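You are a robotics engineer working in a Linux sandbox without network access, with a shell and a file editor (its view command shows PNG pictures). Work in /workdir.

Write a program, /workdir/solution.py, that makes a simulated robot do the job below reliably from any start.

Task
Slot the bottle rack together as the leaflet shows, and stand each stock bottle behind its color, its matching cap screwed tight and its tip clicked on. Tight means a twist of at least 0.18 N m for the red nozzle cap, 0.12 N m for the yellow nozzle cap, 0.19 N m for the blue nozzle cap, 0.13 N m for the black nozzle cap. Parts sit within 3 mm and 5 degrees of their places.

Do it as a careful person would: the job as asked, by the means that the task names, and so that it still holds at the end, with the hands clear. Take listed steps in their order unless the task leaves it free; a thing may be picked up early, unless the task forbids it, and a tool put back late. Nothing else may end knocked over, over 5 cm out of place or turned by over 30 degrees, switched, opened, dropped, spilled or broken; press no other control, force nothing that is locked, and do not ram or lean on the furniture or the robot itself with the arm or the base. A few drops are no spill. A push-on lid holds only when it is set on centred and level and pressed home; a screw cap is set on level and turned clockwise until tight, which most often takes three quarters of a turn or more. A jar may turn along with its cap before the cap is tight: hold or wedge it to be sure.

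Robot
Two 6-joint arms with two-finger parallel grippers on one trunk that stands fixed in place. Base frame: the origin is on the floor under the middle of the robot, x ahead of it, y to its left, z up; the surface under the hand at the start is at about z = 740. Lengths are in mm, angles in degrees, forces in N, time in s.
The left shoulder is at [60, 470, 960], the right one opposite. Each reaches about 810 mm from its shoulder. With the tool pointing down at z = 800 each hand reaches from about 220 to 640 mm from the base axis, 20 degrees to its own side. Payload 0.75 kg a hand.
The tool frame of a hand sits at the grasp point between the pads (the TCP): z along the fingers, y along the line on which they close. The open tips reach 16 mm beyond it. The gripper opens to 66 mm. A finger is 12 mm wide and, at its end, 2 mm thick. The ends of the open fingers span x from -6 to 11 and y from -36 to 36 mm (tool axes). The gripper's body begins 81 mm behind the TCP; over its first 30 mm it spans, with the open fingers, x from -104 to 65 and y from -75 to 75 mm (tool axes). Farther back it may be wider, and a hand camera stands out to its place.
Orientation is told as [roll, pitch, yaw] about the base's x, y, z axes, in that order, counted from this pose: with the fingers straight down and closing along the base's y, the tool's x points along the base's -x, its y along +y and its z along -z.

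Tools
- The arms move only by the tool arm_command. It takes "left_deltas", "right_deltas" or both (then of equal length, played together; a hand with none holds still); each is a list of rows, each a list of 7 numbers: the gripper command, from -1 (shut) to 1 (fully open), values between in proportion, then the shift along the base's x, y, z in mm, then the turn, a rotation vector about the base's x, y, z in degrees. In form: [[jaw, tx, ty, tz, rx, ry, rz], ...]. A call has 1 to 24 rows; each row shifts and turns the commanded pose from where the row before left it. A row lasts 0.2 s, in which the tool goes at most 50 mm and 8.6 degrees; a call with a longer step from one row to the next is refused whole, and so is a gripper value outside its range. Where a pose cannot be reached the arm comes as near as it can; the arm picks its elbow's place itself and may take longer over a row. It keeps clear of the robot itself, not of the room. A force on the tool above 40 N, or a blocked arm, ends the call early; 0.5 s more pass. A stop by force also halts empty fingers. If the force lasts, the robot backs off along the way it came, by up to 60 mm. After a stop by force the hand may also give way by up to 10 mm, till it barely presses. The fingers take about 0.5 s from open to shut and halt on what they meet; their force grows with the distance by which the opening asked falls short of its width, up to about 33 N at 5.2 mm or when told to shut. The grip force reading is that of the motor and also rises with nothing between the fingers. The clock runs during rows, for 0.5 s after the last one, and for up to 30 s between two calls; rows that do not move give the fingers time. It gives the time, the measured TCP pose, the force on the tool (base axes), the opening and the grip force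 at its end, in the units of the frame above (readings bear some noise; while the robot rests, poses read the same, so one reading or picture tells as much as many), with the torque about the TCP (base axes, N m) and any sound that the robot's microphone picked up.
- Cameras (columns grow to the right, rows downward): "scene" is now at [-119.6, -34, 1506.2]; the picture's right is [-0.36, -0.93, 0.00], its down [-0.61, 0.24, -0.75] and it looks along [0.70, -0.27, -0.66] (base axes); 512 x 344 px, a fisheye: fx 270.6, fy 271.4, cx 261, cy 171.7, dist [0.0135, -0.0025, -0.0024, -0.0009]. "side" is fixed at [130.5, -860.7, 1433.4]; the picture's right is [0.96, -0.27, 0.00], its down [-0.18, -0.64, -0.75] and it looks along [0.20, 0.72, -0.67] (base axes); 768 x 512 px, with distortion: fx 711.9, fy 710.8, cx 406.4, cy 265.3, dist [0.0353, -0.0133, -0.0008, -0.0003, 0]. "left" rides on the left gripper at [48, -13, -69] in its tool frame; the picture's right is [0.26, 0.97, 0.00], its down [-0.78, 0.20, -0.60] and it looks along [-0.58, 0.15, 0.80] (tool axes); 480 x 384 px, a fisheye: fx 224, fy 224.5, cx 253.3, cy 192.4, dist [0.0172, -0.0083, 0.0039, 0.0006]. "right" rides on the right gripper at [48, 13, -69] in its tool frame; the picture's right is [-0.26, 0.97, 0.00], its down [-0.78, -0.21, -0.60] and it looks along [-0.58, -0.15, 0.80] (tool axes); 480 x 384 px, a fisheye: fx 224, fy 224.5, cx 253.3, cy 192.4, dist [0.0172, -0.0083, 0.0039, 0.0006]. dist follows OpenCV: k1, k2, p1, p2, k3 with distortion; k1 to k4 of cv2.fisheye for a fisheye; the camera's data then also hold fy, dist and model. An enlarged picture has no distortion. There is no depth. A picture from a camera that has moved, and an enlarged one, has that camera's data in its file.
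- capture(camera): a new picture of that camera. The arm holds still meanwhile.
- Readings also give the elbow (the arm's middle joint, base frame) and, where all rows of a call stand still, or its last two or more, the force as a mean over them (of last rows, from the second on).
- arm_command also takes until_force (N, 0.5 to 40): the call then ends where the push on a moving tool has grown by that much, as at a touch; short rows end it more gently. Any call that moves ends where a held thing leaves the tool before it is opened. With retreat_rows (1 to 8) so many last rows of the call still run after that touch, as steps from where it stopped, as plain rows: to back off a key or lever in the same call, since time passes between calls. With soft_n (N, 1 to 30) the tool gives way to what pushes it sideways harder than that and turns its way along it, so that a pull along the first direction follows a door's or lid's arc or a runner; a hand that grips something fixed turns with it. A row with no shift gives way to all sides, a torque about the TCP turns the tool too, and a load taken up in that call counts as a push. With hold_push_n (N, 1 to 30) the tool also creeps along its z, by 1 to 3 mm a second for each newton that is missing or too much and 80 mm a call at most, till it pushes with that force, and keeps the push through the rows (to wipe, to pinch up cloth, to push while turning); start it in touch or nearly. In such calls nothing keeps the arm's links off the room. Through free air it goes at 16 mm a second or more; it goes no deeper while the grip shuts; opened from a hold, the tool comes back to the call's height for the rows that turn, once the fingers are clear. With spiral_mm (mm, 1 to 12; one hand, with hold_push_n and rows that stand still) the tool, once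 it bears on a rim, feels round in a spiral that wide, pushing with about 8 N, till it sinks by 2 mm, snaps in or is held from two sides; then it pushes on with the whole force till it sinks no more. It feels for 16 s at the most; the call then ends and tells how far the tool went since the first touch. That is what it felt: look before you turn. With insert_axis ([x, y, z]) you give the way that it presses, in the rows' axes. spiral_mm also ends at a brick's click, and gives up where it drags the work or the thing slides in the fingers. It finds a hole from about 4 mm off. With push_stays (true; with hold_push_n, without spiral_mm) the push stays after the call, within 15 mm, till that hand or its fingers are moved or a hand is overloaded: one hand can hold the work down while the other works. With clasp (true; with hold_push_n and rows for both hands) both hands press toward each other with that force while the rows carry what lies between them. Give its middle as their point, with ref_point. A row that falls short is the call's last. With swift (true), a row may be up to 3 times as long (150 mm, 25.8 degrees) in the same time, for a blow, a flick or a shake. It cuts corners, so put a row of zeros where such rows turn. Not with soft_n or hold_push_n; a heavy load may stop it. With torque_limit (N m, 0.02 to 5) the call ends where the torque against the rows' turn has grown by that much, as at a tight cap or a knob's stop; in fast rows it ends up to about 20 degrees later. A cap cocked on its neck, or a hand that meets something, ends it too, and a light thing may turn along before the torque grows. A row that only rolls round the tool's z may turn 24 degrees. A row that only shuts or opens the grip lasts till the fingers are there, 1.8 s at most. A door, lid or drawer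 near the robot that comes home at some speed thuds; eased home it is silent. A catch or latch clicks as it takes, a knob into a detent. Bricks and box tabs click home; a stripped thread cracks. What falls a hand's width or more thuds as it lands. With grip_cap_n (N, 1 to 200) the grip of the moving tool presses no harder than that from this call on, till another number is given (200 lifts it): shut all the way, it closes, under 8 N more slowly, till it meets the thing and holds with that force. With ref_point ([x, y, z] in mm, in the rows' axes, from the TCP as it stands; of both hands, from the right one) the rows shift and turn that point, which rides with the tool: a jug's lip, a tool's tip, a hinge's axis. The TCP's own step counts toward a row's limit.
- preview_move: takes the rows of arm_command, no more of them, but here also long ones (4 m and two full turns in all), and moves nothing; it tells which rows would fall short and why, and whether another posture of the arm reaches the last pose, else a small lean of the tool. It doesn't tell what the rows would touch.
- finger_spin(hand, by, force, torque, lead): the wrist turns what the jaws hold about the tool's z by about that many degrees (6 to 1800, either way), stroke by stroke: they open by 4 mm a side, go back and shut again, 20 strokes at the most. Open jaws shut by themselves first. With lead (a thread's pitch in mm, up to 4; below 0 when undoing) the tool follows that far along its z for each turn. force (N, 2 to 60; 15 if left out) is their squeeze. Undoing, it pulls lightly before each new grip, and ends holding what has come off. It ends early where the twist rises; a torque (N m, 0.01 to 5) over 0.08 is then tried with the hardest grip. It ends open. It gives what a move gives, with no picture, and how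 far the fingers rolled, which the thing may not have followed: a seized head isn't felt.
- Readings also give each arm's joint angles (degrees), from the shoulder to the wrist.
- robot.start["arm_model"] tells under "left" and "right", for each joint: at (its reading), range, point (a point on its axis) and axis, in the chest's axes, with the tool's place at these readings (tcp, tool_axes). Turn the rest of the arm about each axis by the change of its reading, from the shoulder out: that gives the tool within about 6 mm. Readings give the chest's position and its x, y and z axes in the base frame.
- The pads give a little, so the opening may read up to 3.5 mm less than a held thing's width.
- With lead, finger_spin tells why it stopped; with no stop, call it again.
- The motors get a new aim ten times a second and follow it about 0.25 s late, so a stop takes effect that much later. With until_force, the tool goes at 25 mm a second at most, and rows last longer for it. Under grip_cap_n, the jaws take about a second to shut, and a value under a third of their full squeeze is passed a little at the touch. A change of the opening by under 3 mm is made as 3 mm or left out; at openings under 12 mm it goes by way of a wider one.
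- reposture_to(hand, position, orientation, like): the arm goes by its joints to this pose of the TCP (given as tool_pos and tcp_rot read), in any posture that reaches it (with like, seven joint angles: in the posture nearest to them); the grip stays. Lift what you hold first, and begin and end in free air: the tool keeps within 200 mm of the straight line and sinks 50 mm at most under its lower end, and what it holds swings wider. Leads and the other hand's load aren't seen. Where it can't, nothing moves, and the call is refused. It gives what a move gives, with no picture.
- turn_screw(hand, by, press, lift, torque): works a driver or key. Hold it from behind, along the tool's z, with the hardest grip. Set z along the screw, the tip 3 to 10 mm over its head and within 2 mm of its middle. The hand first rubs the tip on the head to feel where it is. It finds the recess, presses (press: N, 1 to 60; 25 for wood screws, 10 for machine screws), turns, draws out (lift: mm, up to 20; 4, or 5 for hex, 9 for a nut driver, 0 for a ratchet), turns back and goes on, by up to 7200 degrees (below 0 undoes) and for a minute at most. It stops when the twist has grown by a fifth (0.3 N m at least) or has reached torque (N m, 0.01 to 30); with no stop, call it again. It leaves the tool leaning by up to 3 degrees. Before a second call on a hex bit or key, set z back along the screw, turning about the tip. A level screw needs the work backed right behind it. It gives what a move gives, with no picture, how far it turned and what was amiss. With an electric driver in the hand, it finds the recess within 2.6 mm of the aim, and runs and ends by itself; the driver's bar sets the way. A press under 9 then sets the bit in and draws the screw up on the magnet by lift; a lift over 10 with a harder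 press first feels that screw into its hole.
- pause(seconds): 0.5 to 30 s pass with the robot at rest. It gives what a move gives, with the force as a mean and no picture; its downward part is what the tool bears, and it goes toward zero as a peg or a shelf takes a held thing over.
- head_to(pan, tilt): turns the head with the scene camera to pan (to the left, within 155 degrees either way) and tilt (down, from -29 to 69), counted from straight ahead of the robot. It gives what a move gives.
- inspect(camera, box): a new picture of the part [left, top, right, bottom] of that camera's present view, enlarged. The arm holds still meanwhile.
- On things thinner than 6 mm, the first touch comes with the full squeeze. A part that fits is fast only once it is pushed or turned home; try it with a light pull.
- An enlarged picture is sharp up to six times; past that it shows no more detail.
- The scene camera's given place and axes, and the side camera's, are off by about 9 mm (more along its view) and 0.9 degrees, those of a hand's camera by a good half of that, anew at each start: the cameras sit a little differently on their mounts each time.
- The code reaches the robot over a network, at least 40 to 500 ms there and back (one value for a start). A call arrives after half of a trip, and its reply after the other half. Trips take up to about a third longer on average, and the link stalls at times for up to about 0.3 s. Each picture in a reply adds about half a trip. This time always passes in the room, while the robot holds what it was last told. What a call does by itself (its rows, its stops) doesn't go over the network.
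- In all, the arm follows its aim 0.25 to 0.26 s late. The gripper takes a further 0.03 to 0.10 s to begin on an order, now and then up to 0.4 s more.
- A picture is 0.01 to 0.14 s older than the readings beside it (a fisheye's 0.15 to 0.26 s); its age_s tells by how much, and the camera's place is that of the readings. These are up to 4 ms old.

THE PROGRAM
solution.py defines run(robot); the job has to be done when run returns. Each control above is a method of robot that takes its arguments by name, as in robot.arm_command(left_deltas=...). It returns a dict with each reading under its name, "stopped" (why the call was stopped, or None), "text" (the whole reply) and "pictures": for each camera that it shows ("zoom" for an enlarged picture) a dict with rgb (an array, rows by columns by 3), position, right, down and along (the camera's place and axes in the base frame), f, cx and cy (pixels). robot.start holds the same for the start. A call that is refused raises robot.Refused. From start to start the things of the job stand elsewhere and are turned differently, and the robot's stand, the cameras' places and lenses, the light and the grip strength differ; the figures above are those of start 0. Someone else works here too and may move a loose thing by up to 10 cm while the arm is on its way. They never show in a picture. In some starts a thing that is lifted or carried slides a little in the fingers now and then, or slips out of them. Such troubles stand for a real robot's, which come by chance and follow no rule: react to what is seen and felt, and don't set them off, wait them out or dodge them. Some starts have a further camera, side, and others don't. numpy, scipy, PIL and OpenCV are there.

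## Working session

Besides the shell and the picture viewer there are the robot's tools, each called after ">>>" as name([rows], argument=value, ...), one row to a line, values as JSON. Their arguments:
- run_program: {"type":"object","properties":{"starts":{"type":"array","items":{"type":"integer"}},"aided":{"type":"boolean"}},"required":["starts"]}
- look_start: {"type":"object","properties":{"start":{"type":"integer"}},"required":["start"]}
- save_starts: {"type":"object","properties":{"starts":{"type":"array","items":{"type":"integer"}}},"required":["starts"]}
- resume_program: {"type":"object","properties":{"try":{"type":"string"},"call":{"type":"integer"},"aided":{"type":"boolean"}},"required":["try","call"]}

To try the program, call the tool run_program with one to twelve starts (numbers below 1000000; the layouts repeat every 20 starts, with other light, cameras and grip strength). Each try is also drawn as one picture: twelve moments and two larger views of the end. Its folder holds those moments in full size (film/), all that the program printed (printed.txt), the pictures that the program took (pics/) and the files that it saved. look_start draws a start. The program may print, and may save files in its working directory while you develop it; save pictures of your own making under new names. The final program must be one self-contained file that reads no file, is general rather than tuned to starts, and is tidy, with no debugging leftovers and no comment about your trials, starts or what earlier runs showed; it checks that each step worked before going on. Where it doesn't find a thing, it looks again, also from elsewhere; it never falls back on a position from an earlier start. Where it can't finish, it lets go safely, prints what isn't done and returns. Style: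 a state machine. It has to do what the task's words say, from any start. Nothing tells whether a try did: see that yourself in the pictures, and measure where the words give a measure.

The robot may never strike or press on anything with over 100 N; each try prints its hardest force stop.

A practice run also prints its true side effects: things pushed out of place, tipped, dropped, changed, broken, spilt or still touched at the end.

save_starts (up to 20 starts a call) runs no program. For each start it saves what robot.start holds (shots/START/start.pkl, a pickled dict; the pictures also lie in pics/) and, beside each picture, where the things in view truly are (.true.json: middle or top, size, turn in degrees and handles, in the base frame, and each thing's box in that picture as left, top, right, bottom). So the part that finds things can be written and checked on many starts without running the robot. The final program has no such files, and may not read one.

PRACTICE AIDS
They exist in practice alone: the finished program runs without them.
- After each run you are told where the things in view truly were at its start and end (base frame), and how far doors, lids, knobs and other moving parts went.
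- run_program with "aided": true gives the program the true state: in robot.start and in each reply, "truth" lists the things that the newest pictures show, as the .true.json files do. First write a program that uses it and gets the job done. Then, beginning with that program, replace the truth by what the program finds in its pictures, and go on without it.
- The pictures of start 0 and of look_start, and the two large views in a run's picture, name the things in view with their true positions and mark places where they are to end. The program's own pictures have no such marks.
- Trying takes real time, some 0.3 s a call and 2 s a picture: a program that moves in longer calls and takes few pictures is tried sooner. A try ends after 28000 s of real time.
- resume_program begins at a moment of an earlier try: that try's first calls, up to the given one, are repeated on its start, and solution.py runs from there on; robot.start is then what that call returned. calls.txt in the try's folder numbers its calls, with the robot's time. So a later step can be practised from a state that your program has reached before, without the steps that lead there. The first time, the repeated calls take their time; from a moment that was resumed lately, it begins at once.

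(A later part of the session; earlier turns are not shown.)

View /workdir/runs/013_start13/film.png

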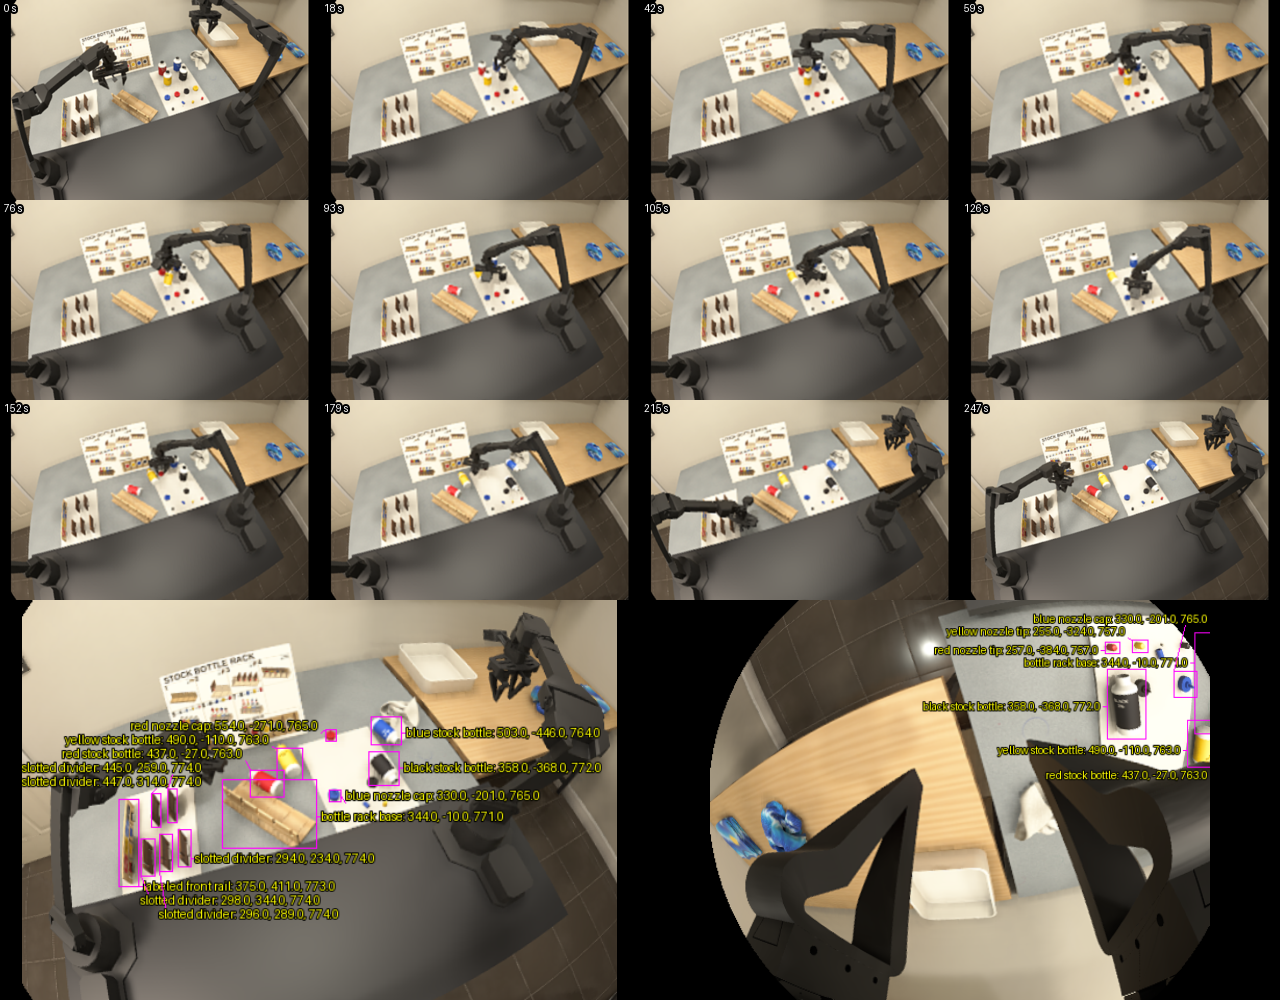

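```bash
cd /workdir && ls -la . src exp tmp runs && wc -l src/*.py exp/*.py && cat src/a_geom.py src/b_shapes.py
```

```text
.:
total 92
drwxr-xr-x  9 agent agent  4096 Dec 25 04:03 .
drwxr-xr-x 22 root  root   4096 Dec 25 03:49 ..
drwxr-xr-x  2 agent agent  4096 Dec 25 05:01 exp
drwxr-xr-x  2 agent agent  4096 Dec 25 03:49 pics
drwxr-xr-x 24 agent agent  4096 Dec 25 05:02 runs
drwxr-xr-x 22 agent agent  4096 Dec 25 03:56 shots
-rw-r--r--  1 agent agent 56888 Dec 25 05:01 solution.py
drwxr-xr-x  2 agent agent  4096 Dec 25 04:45 src
drwxr-xr-x  3 agent agent  4096 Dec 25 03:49 start0
drwxr-xr-x  2 agent agent  4096 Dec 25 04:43 tmp

exp:
total 52
drwxr-xr-x 2 agent agent 4096 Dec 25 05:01 .
drwxr-xr-x 9 agent agent 4096 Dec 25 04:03 ..
-rw-r--r-- 1 agent agent 1655 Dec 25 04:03 e1.py
-rw-r--r-- 1 agent agent  389 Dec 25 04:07 e2.py
-rw-r--r-- 1 agent agent 1559 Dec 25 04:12 e3.py
-rw-r--r-- 1 agent agent 1452 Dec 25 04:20 e4.py
-rw-r--r-- 1 agent agent 1260 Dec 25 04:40 e5.py
-rw-r--r-- 1 agent agent 5688 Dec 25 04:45 e6.py
-rw-r--r-- 1 agent agent 5879 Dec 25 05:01 e7.py
-rw-r--r-- 1 agent agent 1517 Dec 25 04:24 lib0.py
-rw-r--r-- 1 agent agent 3067 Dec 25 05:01 lib1.py

runs:
total 96
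drwxr-xr-x 24 agent agent 4096 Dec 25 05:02 .
drwxr-xr-x  9 agent agent 4096 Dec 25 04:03 ..
drwxr-xr-x  4 agent agent 4096 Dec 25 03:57 002_start6
drwxr-xr-x  4 agent agent 4096 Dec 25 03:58 003_start6
drwxr-xr-x  4 agent agent 4096 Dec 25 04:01 004_start6
drwxr-xr-x  4 agent agent 4096 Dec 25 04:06 005_start6
drwxr-xr-x  4 agent agent 4096 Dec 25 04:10 006_start26
drwxr-xr-x  4 agent agent 4096 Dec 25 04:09 006_start6
drwxr-xr-x  4 agent agent 4096 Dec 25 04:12 007_start6
drwxr-xr-x  4 agent agent 4096 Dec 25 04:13 008_start6
drwxr-xr-x  4 agent agent 4096 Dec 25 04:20 009_start0
drwxr-xr-x  4 agent agent 4096 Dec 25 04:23 009_start13
drwxr-xr-x  4 agent agent 4096 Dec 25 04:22 009_start3
drwxr-xr-x  4 agent agent 4096 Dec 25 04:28 010_start0
drwxr-xr-x  4 agent agent 4096 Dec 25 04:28 010_start13
drwxr-xr-x  4 agent agent 4096 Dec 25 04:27 010_start3
drwxr-xr-x  4 agent agent 4096 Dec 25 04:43 011_start14
drwxr-xr-x  4 agent agent 4096 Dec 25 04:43 011_start4
drwxr-xr-x  4 agent agent 4096 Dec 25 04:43 011_start8
drwxr-xr-x  4 agent agent 4096 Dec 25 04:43 011_start9
drwxr-xr-x  4 agent agent 4096 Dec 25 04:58 012_start9
drwxr-xr-x  4 agent agent 4096 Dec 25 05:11 013_start13
drwxr-xr-x  4 agent agent 4096 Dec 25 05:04 013_start15
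drwxr-xr-x  4 agent agent 4096 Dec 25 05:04 013_start9

src:
total 68
drwxr-xr-x 2 agent agent  4096 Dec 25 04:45 .
drwxr-xr-x 9 agent agent  4096 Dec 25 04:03 ..
-rw-r--r-- 1 agent agent  4858 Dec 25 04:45 a_geom.py
-rw-r--r-- 1 agent agent  9652 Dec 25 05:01 b_shapes.py
-rw-r--r-- 1 agent agent 17300 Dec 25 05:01 c_vision.py
-rw-r--r-- 1 agent agent  9667 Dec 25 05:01 d_arm.py
-rw-r--r-- 1 agent agent  6465 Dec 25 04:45 e_world.py

tmp:
total 148056
drwxr-xr-x 2 agent agent      4096 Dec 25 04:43 .
drwxr-xr-x 9 agent agent      4096 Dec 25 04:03 ..
-rw-r--r-- 1 agent agent 148270522 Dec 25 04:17 cases.pkl
-rw-r--r-- 1 agent agent      2779 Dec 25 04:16 draw.py
-rw-r--r-- 1 agent agent       311 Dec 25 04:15 env.py
-rw-r--r-- 1 agent agent      1512 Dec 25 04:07 id.py
-rw-r--r-- 1 agent agent       486 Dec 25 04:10 id2.py
-rw-r--r-- 1 agent agent       990 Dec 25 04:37 j1.py
-rw-r--r-- 1 agent agent      1015 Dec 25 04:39 j2.py
-rw-r--r-- 1 agent agent       704 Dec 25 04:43 j3.py
-rw-r--r-- 1 agent agent    131442 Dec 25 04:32 k1.pkl
-rw-r--r-- 1 agent agent      2119 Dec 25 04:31 k1.py
-rw-r--r-- 1 agent agent       321 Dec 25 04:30 k2.py
-rw-r--r-- 1 agent agent      2189 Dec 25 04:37 k3.py
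-rw-r--r-- 1 agent agent       544 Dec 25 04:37 o1.py
-rw-r--r-- 1 agent agent      1286 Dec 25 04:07 plot.py
-rw-r--r-- 1 agent agent   1777103 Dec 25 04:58 s1.png
-rw-r--r-- 1 agent agent   1333100 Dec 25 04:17 s2.png
-rw-r--r-- 1 agent agent       827 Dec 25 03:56 sheet.py
-rw-r--r-- 1 agent agent       973 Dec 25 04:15 t1.py
-rw-r--r-- 1 agent agent      1420 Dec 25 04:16 t2.py
-rw-r--r-- 1 agent agent      1544 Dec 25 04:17 t3.py
-rw-r--r-- 1 agent agent      1631 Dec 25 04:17 t4.py
-rw-r--r-- 1 agent agent       392 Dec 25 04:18 t5.py
-rw-r--r-- 1 agent agent      3769 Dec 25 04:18 t6.py
-rw-r--r-- 1 agent agent       239 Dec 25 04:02 truth.py
  152 src/a_geom.py
  189 src/b_shapes.py
  337 src/c_vision.py
  218 src/d_arm.py
  139 src/e_world.py
   25 exp/e1.py
   10 exp/e2.py
   26 exp/e3.py
   22 exp/e4.py
   21 exp/e5.py
   74 exp/e6.py
   70 exp/e7.py
   26 exp/lib0.py
   44 exp/lib1.py
 1353 total
import functools
import math
import numpy as np
import cv2
from scipy.linalg import block_diag
from scipy.spatial import ConvexHull
from scipy.spatial.transform import Rotation

DOWN = np.diag([-1.0, 1.0, -1.0])
UP = np.array([0.0, 0.0, 1.0])


def vec(*values):
    return np.array(values, float)


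def unit(v):
    return np.asarray(v, float) / np.linalg.norm(v)


def turn(rotvec_deg):
    return cv2.Rodrigues(np.radians(np.asarray(rotvec_deg, float)))[0]


def rotvec(R):
    return Rotation.from_matrix(R).as_rotvec(degrees=True)


def rot_z(deg):
    c, s = math.cos(math.radians(deg)), math.sin(math.radians(deg))
    return np.array([[c, -s, 0], [s, c, 0], [0, 0, 1.0]])


def rot_y(deg):
    c, s = math.cos(math.radians(deg)), math.sin(math.radians(deg))
    return np.array([[c, 0, s], [0, 1.0, 0], [-s, 0, c]])


def rot_x(deg):
    c, s = math.cos(math.radians(deg)), math.sin(math.radians(deg))
    return np.array([[1.0, 0, 0], [0, c, -s], [0, s, c]])


def pose(p=(0, 0, 0), R=None):
    T = np.eye(4)
    T[:3, 3] = p
    if R is not None:
        T[:3, :3] = R
    return T


def inv(T):
    return pose(-T[:3, :3].T @ T[:3, 3], T[:3, :3].T)


def apply(T, points):
    return np.asarray(points, float) @ T[:3, :3].T + T[:3, 3]


def shifted(T, d):
    return pose(T[:3, 3] + d, T[:3, :3])


def wrap(deg):
    return (deg + 180.0) % 360.0 - 180.0


def heading(v):
    return math.degrees(math.atan2(v[1], v[0]))


def angle_between(a, b):
    return math.degrees(math.acos(np.clip(unit(a) @ unit(b), -1, 1)))


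def tool_rotation(yaw, lean=0.0):
    """Fingers down, leaning by `lean` toward the heading `yaw`; the camera trails that heading."""
    return rot_z(yaw) @ rot_y(-lean) @ DOWN


class Chain:
    """Kinematics of one arm: waist, shoulder, elbow and a spherical wrist."""

    def __init__(self, model, chest):
        used = [0, 1, 3, 4, 5, 6]
        point, axis = np.array(model["point"]), np.array(model["axis"])
        self.limits = np.array(model["range"])[used]
        self.shoulder = point[1] + chest
        self.side = math.copysign(1.0, axis[0][2])
        upper = point[3] - point[1]
        self.upper = np.linalg.norm(upper)
        self.fore = np.linalg.norm(point[5] - point[3])
        self.hand = np.linalg.norm(np.array(model["tcp"]) - point[5])
        ahead = rot_z(self.side * model["at"][0])[:, 0]
        self.crook = math.degrees(math.atan2(upper @ ahead, upper[2])) - model["at"][1]

    def frames(self, q):
        """Elbow, wrist and tool pose at the joint angles q."""
        waist = rot_z(self.side * q[0])
        elbow = self.shoulder + waist @ rot_y(q[1] + self.crook)[:, 2] * self.upper
        fore = waist @ rot_y(q[1] + q[2])
        wrist = elbow + fore[:, 2] * self.fore
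        R = fore @ rot_z(self.side * q[3]) @ rot_y(q[4]) @ rot_z(self.side * q[5])
        return elbow, wrist, pose(wrist + R[:, 2] * self.hand, R)

    def forward(self, q):
        return self.frames(q)[2]

    def solve(self, T, near=None):
        """Joint angles (elbow up, forearm rolled by under 90 degrees) for the tool pose T, or None."""
        d = T[:3, 3] - T[:3, 2] * self.hand - self.shoulder
        r, span = math.hypot(d[0], d[1]), np.linalg.norm(d)
        bend = (span ** 2 - self.upper ** 2 - self.fore ** 2) / (2 * self.upper * self.fore)
        if abs(bend) >= 1:
            return None
        bend = math.acos(bend)
        lift = math.atan2(r, d[2]) - math.atan2(self.fore * math.sin(bend), self.upper + self.fore * math.cos(bend))
        q = np.zeros(6)
        q[0] = self.side * heading(d)
        q[1] = math.degrees(lift) - self.crook
        q[2] = math.degrees(bend) + self.crook
        W = (rot_z(self.side * q[0]) @ rot_y(q[1] + q[2])).T @ T[:3, :3]
        q[3] = self.side * math.degrees(math.atan2(W[1, 2], W[0, 2]))
        q[4] = math.degrees(math.acos(np.clip(W[2, 2], -1, 1)))
        q[5] = self.side * math.degrees(math.atan2(W[2, 1], -W[2, 0]))
        if abs(q[3]) > 90:
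            q[3:] = wrap(q[3] + 180), -q[4], wrap(q[5] + 180)
        if near is not None:
            q[5] = near[5] + wrap(q[5] - near[5])
        return q

    def jacobian(self, q):
        """Tool shift (mm) and turn (degrees) for one degree of each joint."""
        T = self.forward(q)
        J = np.zeros((6, 6))
        for j in range(6):
            U = self.forward(q + 0.01 * np.eye(6)[j])
            J[:, j] = np.r_[U[:3, 3] - T[:3, 3], rotvec(U[:3, :3] @ T[:3, :3].T)] / 0.01
        return J


def read_pose(reply, hand):
    roll, pitch, yaw = reply[hand + "_tcp_rot"]
    return pose(reply[hand + "_tool_pos"], rot_z(yaw) @ rot_y(pitch) @ rot_x(roll) @ DOWN)


def read_joints(reply, hand):
    return np.array(reply[hand + "_joint angles"], float)[[0, 1, 3, 4, 5, 6]]


def pose_angles(T):
    return Rotation.from_matrix(T[:3, :3] @ DOWN).as_euler("xyz", degrees=True)


# ---------------------------------------------------------------- solid models

PINE, WALNUT, RED, YELLOW, BLUE, BLACK, WHITE, TABLE, OPEN, SHEEN = range(10)
COLORS = {"red": RED, "yellow": YELLOW, "blue": BLUE, "black": BLACK}


class Faceted:
    """A union of convex pieces, with the straight edges that a camera can follow."""

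    def __init__(self, material, pieces, edges, step=2.0):
        self.material = material
        width = max(len(piece) for piece in pieces)
        self.planes = np.array([list(piece) + [piece[0]] * (width - len(piece)) for piece in pieces], np.float32)
        points, tangents = [], []
        for a, b in edges:
            a, b = vec(*a), vec(*b)
            n = max(1, int(np.linalg.norm(b - a) / step))
            points += [a + (b - a) * (i + 0.5) / n for i in range(n)]
            tangents += [(b - a) / n] * n
        self.points, self.tangents = np.array(points), np.array(tangents)
        corners = np.array(edges, float).reshape(-1, 3)
        self.middle = (corners.min(0) + corners.max(0)) / 2
        self.radius = np.linalg.norm(corners - self.middle, axis=1).max() + 2

    def outline(self, eye):
        return self.points, self.tangents

    def cast(self, eye, rays):
        """Distance to the first hit, and its material and normal."""
        normals = self.planes[..., :3]
        slope = (rays.astype(np.float32) @ normals.reshape(-1, 3).T).reshape(len(rays), *normals.shape[:2])
        slope[np.abs(slope) < 1e-7] = 1e-7
        t = (self.planes[..., 3] - normals @ eye).astype(np.float32) / slope
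        entries = np.where(slope < 0, t, -np.inf)
        enter = entries.max(2)
        leave = np.where(slope > 0, t, np.inf).min(2)
        enter = np.where((enter < leave) & (enter > 0), enter, np.inf)
        rows, piece = np.arange(len(rays)), enter.argmin(1)
        return enter[rows, piece], np.full(len(rays), self.material), normals[piece, entries[rows, piece].argmax(1)]


def box_planes(low, high):
    return [(*(-np.eye(3)[k]), -low[k]) for k in range(3)] + [(*np.eye(3)[k], high[k]) for k in range(3)]


def notched_plate(half, y, z, top=(), bottom=(), bevel=0.25):
    """Pieces and edges of a plate along x; each notch is (middle, width, depth)."""
    notches = sorted([(*n, True) for n in top] + [(*n, False) for n in bottom])
    pieces, start = [], -half
    for middle, width, depth, on_top in notches:
        pieces.append(box_planes((start, y[0], z[0]), (middle - width / 2, y[1], z[1])))
        low, high = (z[0], z[1] - depth) if on_top else (z[0] + depth, z[1])
        pieces.append(box_planes((middle - width / 2 - 1, y[0], low), (middle + width / 2 + 1, y[1], high)))
        start = middle + width / 2
    pieces.append(box_planes((start, y[0], z[0]), (half, y[1], z[1])))
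    end, z0, z1 = half - bevel, z[0] + bevel, z[1] - bevel
    ring = [(-end, z0)]
    for middle, width, depth in sorted(bottom):
        w = width / 2 + bevel
        ring += [(middle - w, z0), (middle - w, z0 + depth), (middle + w, z0 + depth), (middle + w, z0)]
    ring += [(end, z0), (end, z1)]
    for middle, width, depth in sorted(top, reverse=True):
        w = width / 2 + bevel
        ring += [(middle + w, z1), (middle + w, z1 - depth), (middle - w, z1 - depth), (middle - w, z1)]
    ring.append((-end, z1))
    faces = (y[0] + bevel, y[1] - bevel)
    edges = [((a[0], face, a[1]), (b[0], face, b[1])) for a, b in zip(ring, ring[1:] + ring[:1]) for face in faces]
    edges += [((x, faces[0], h), (x, faces[1], h)) for x, h in ring]
    return pieces, edges


class Turned:
    """A body of revolution about z. Each profile row is radius, height, the material up to
    the next row, and whether the circle there shows as an edge."""

    def __init__(self, profile, step=1.0):
        self.profile, self.step = profile, step
        table = np.array(profile, float)
        self.r0, self.z0, self.r1, self.z1 = table[:-1, 0], table[:-1, 1], table[1:, 0], table[1:, 1]
        self.materials = table[:-1, 2].astype(int)
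        self.middle = vec(0, 0, (table[:, 1].min() + table[:, 1].max()) / 2)
        self.radius = np.hypot(table[:, 0], table[:, 1] - self.middle[2]).max() + 2
        points, tangents = [], []
        for r, z, _, shows in profile:
            if shows:
                n = int(2 * math.pi * r / step)
                a = np.arange(n) * 2 * math.pi / n
                points.append(np.c_[r * np.cos(a), r * np.sin(a), np.full(n, z)])
                tangents.append(np.c_[-np.sin(a), np.cos(a), np.zeros(n)] * step)
        self.points, self.tangents = np.vstack(points), np.vstack(tangents)

    def outline(self, eye):
        points, tangents = [self.points], [self.tangents]
        bearing, distance = math.atan2(eye[1], eye[0]), math.hypot(eye[0], eye[1]) + 1e-9
        for r0, z0, r1, z1 in zip(self.r0, self.z0, self.r1, self.z1):
            if z1 - z0 < 0.5:
                continue
            grazing = (r0 + (r1 - r0) * (eye[2] - z0) / (z1 - z0)) / distance
            if abs(grazing) < 1:
                n = max(1, int(math.hypot(r1 - r0, z1 - z0) / self.step))
                for a in (bearing - math.acos(grazing), bearing + math.acos(grazing)):
                    low, high = vec(r0 * math.cos(a), r0 * math.sin(a), z0), vec(r1 * math.cos(a), r1 * math.sin(a), z1)
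                    points.append(low + np.outer((np.arange(n) + 0.5) / n, high - low))
                    tangents.append(np.tile((high - low) / n, (n, 1)))
        return np.vstack(points), np.vstack(tangents)

    def cast(self, eye, rays):
        dr, dz = self.r1 - self.r0, self.z1 - self.z0
        dz = np.where(np.abs(dz) < 0.01, 0.01, dz)
        k = dr / dz
        base, rate = self.r0 + k * (eye[2] - self.z0), rays[:, 2:] * k
        a = (rays[:, :2] ** 2).sum(1)[:, None] - rate ** 2
        b = (rays[:, :2] @ eye[:2])[:, None] - rate * base
        square = b * b - a * (eye[:2] @ eye[:2] - base ** 2)
        root = np.sqrt(np.maximum(square, 0))
        t = np.stack([-b - root, -b + root]) / np.where(np.abs(a) < 1e-12, 1e-12, a)
        share = (eye[2] + t * rays[:, 2:] - self.z0) / dz
        t = np.where((square > 0) & (share >= 0) & (share <= 1) & (t > 0), t, np.inf).min(0)
        part = t.argmin(1)
        t = t[np.arange(len(rays)), part]
        outward = eye[:2] + rays[:, :2] * np.where(np.isfinite(t), t, 0)[:, None]
        outward /= np.linalg.norm(outward, axis=1, keepdims=True) + 1e-9
        normal = np.c_[outward * dz[part, None], -dr[part]] / np.hypot(dr, dz)[part, None]
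        return t, self.materials[part], normal


def hull_planes(points):
    return [(*row[:3], -row[3]) for row in np.unique(ConvexHull(points).equations.round(5), axis=0)]


@functools.lru_cache(maxsize=64)
def fingers_shape(opening, margin=0.0):
    """Both fingers in the tool's frame, fattened outward by `margin`."""
    pieces, edges = [], []
    for side in (-1, 1):
        def section(back):
            inner = opening / 2 - 0.2 + 0.09 * back
            outer = inner + 1.15 + 0.303 * back
            near, far = 8.93 + 0.216 * back, -1.0 - 0.343 * back
            return [(x, side * y, FINGER_END - back) for x, y in ((near, inner), (far, inner), (far, outer), (near, outer))]

        end = section(0)
        knuckle = [(x, side * (opening / 2 + y), z) for y in (4.5, 27)
                   for x, z in ((18, -27), (30, -41), (33.5, -48), (30, -56), (24, -80), (-24, -80), (-24, -45))]
        for corners in (end + section(66), knuckle):
            pieces.append([(*p[:3], p[3] + (margin if p[1] * side > -0.9 else 0)) for p in hull_planes(corners)])
        edges += [(end[0], end[1]), (end[3], section(30)[3]), (end[1], section(52)[1])]
    shape = Faceted(BLACK, pieces, edges, step=1.0)
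    shape.middle, shape.radius = vec(0, 0, -30), 200.0
    return shape


FINGER_END, FINGER_MIDDLE = 16.0, 4.0
PITCH, SLOT, HALF_SPAN = 57.0, 6.8, 28.5
FLOOR_TOP, GROOVE_FLOOR, RACK_TOP = 12.0, 9.0, 62.0
STATIONS = [PITCH * k for k in range(-2, 3)]
DIVIDER_HEIGHT, RAIL_HEIGHT, BOTTLE_HEIGHT, CAP_HEIGHT, TIP_HEIGHT = 53.0, 50.0, 102.5, 33.5, 18.7


def rack_base_shape():
    floor = notched_plate(132, (-48, 48), (0, FLOOR_TOP), top=[(x, SLOT, FLOOR_TOP - GROOVE_FLOOR) for x in STATIONS])
    wall = notched_plate(132, (HALF_SPAN - 3, HALF_SPAN + 3), (FLOOR_TOP, RACK_TOP), top=[(x, SLOT, 25.7) for x in STATIONS])
    return Faceted(PINE, floor[0] + wall[0], floor[1] + wall[1])


def bottle_shape(c):
    return Turned([(0, 0, WHITE, 0), (21.5, 0, WHITE, 0), (23.5, 2, WHITE, 0), (23.5, 12, c, 1), (23.5, 76, WHITE, 1),
                   (23.5, 81, WHITE, 0), (20.5, 86, WHITE, 0), (12.8, 90, WHITE, 0), (12.8, BOTTLE_HEIGHT, WHITE, 0),
                   (11.9, BOTTLE_HEIGHT, BLACK, 1), (0, BOTTLE_HEIGHT - 0.1, BLACK, 0)])


def cap_shape(c):
    return Turned([(0, 0, c, 0), (16.2, 0, c, 1), (16.2, 13, c, 1), (7.2, 13, c, 0), (4.6, 18.5, c, 0), (3, 18.5, c, 0),
                   (3, 27, c, 0), (1.7, CAP_HEIGHT, c, 1), (0, CAP_HEIGHT, c, 0)], step=0.6)


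def tip_shape(c):
    return Turned([(0, 0, c, 0), (6.25, 0, c, 1), (6.25, 15, c, 0), (5.6, 17, c, 0), (4.2, TIP_HEIGHT - 0.2, c, 1),
                   (0, TIP_HEIGHT, c, 0)], step=0.5)


BASE = rack_base_shape()
DIVIDER = Faceted(WALNUT, *notched_plate(44, (-3, 3), (0, DIVIDER_HEIGHT), [(-HALF_SPAN, SLOT, 28)], [(HALF_SPAN, SLOT, 28.3)]), step=1.0)
RAIL = Faceted(PINE, *notched_plate(132, (-3, 3), (0, RAIL_HEIGHT), bottom=[(x, SLOT, 24.5) for x in STATIONS]), step=1.5)
BOTTLE = {name: bottle_shape(c) for name, c in COLORS.items()}
CAP = {name: cap_shape(c) for name, c in COLORS.items()}
TIP = {name: tip_shape(c) for name, c in COLORS.items()}
```

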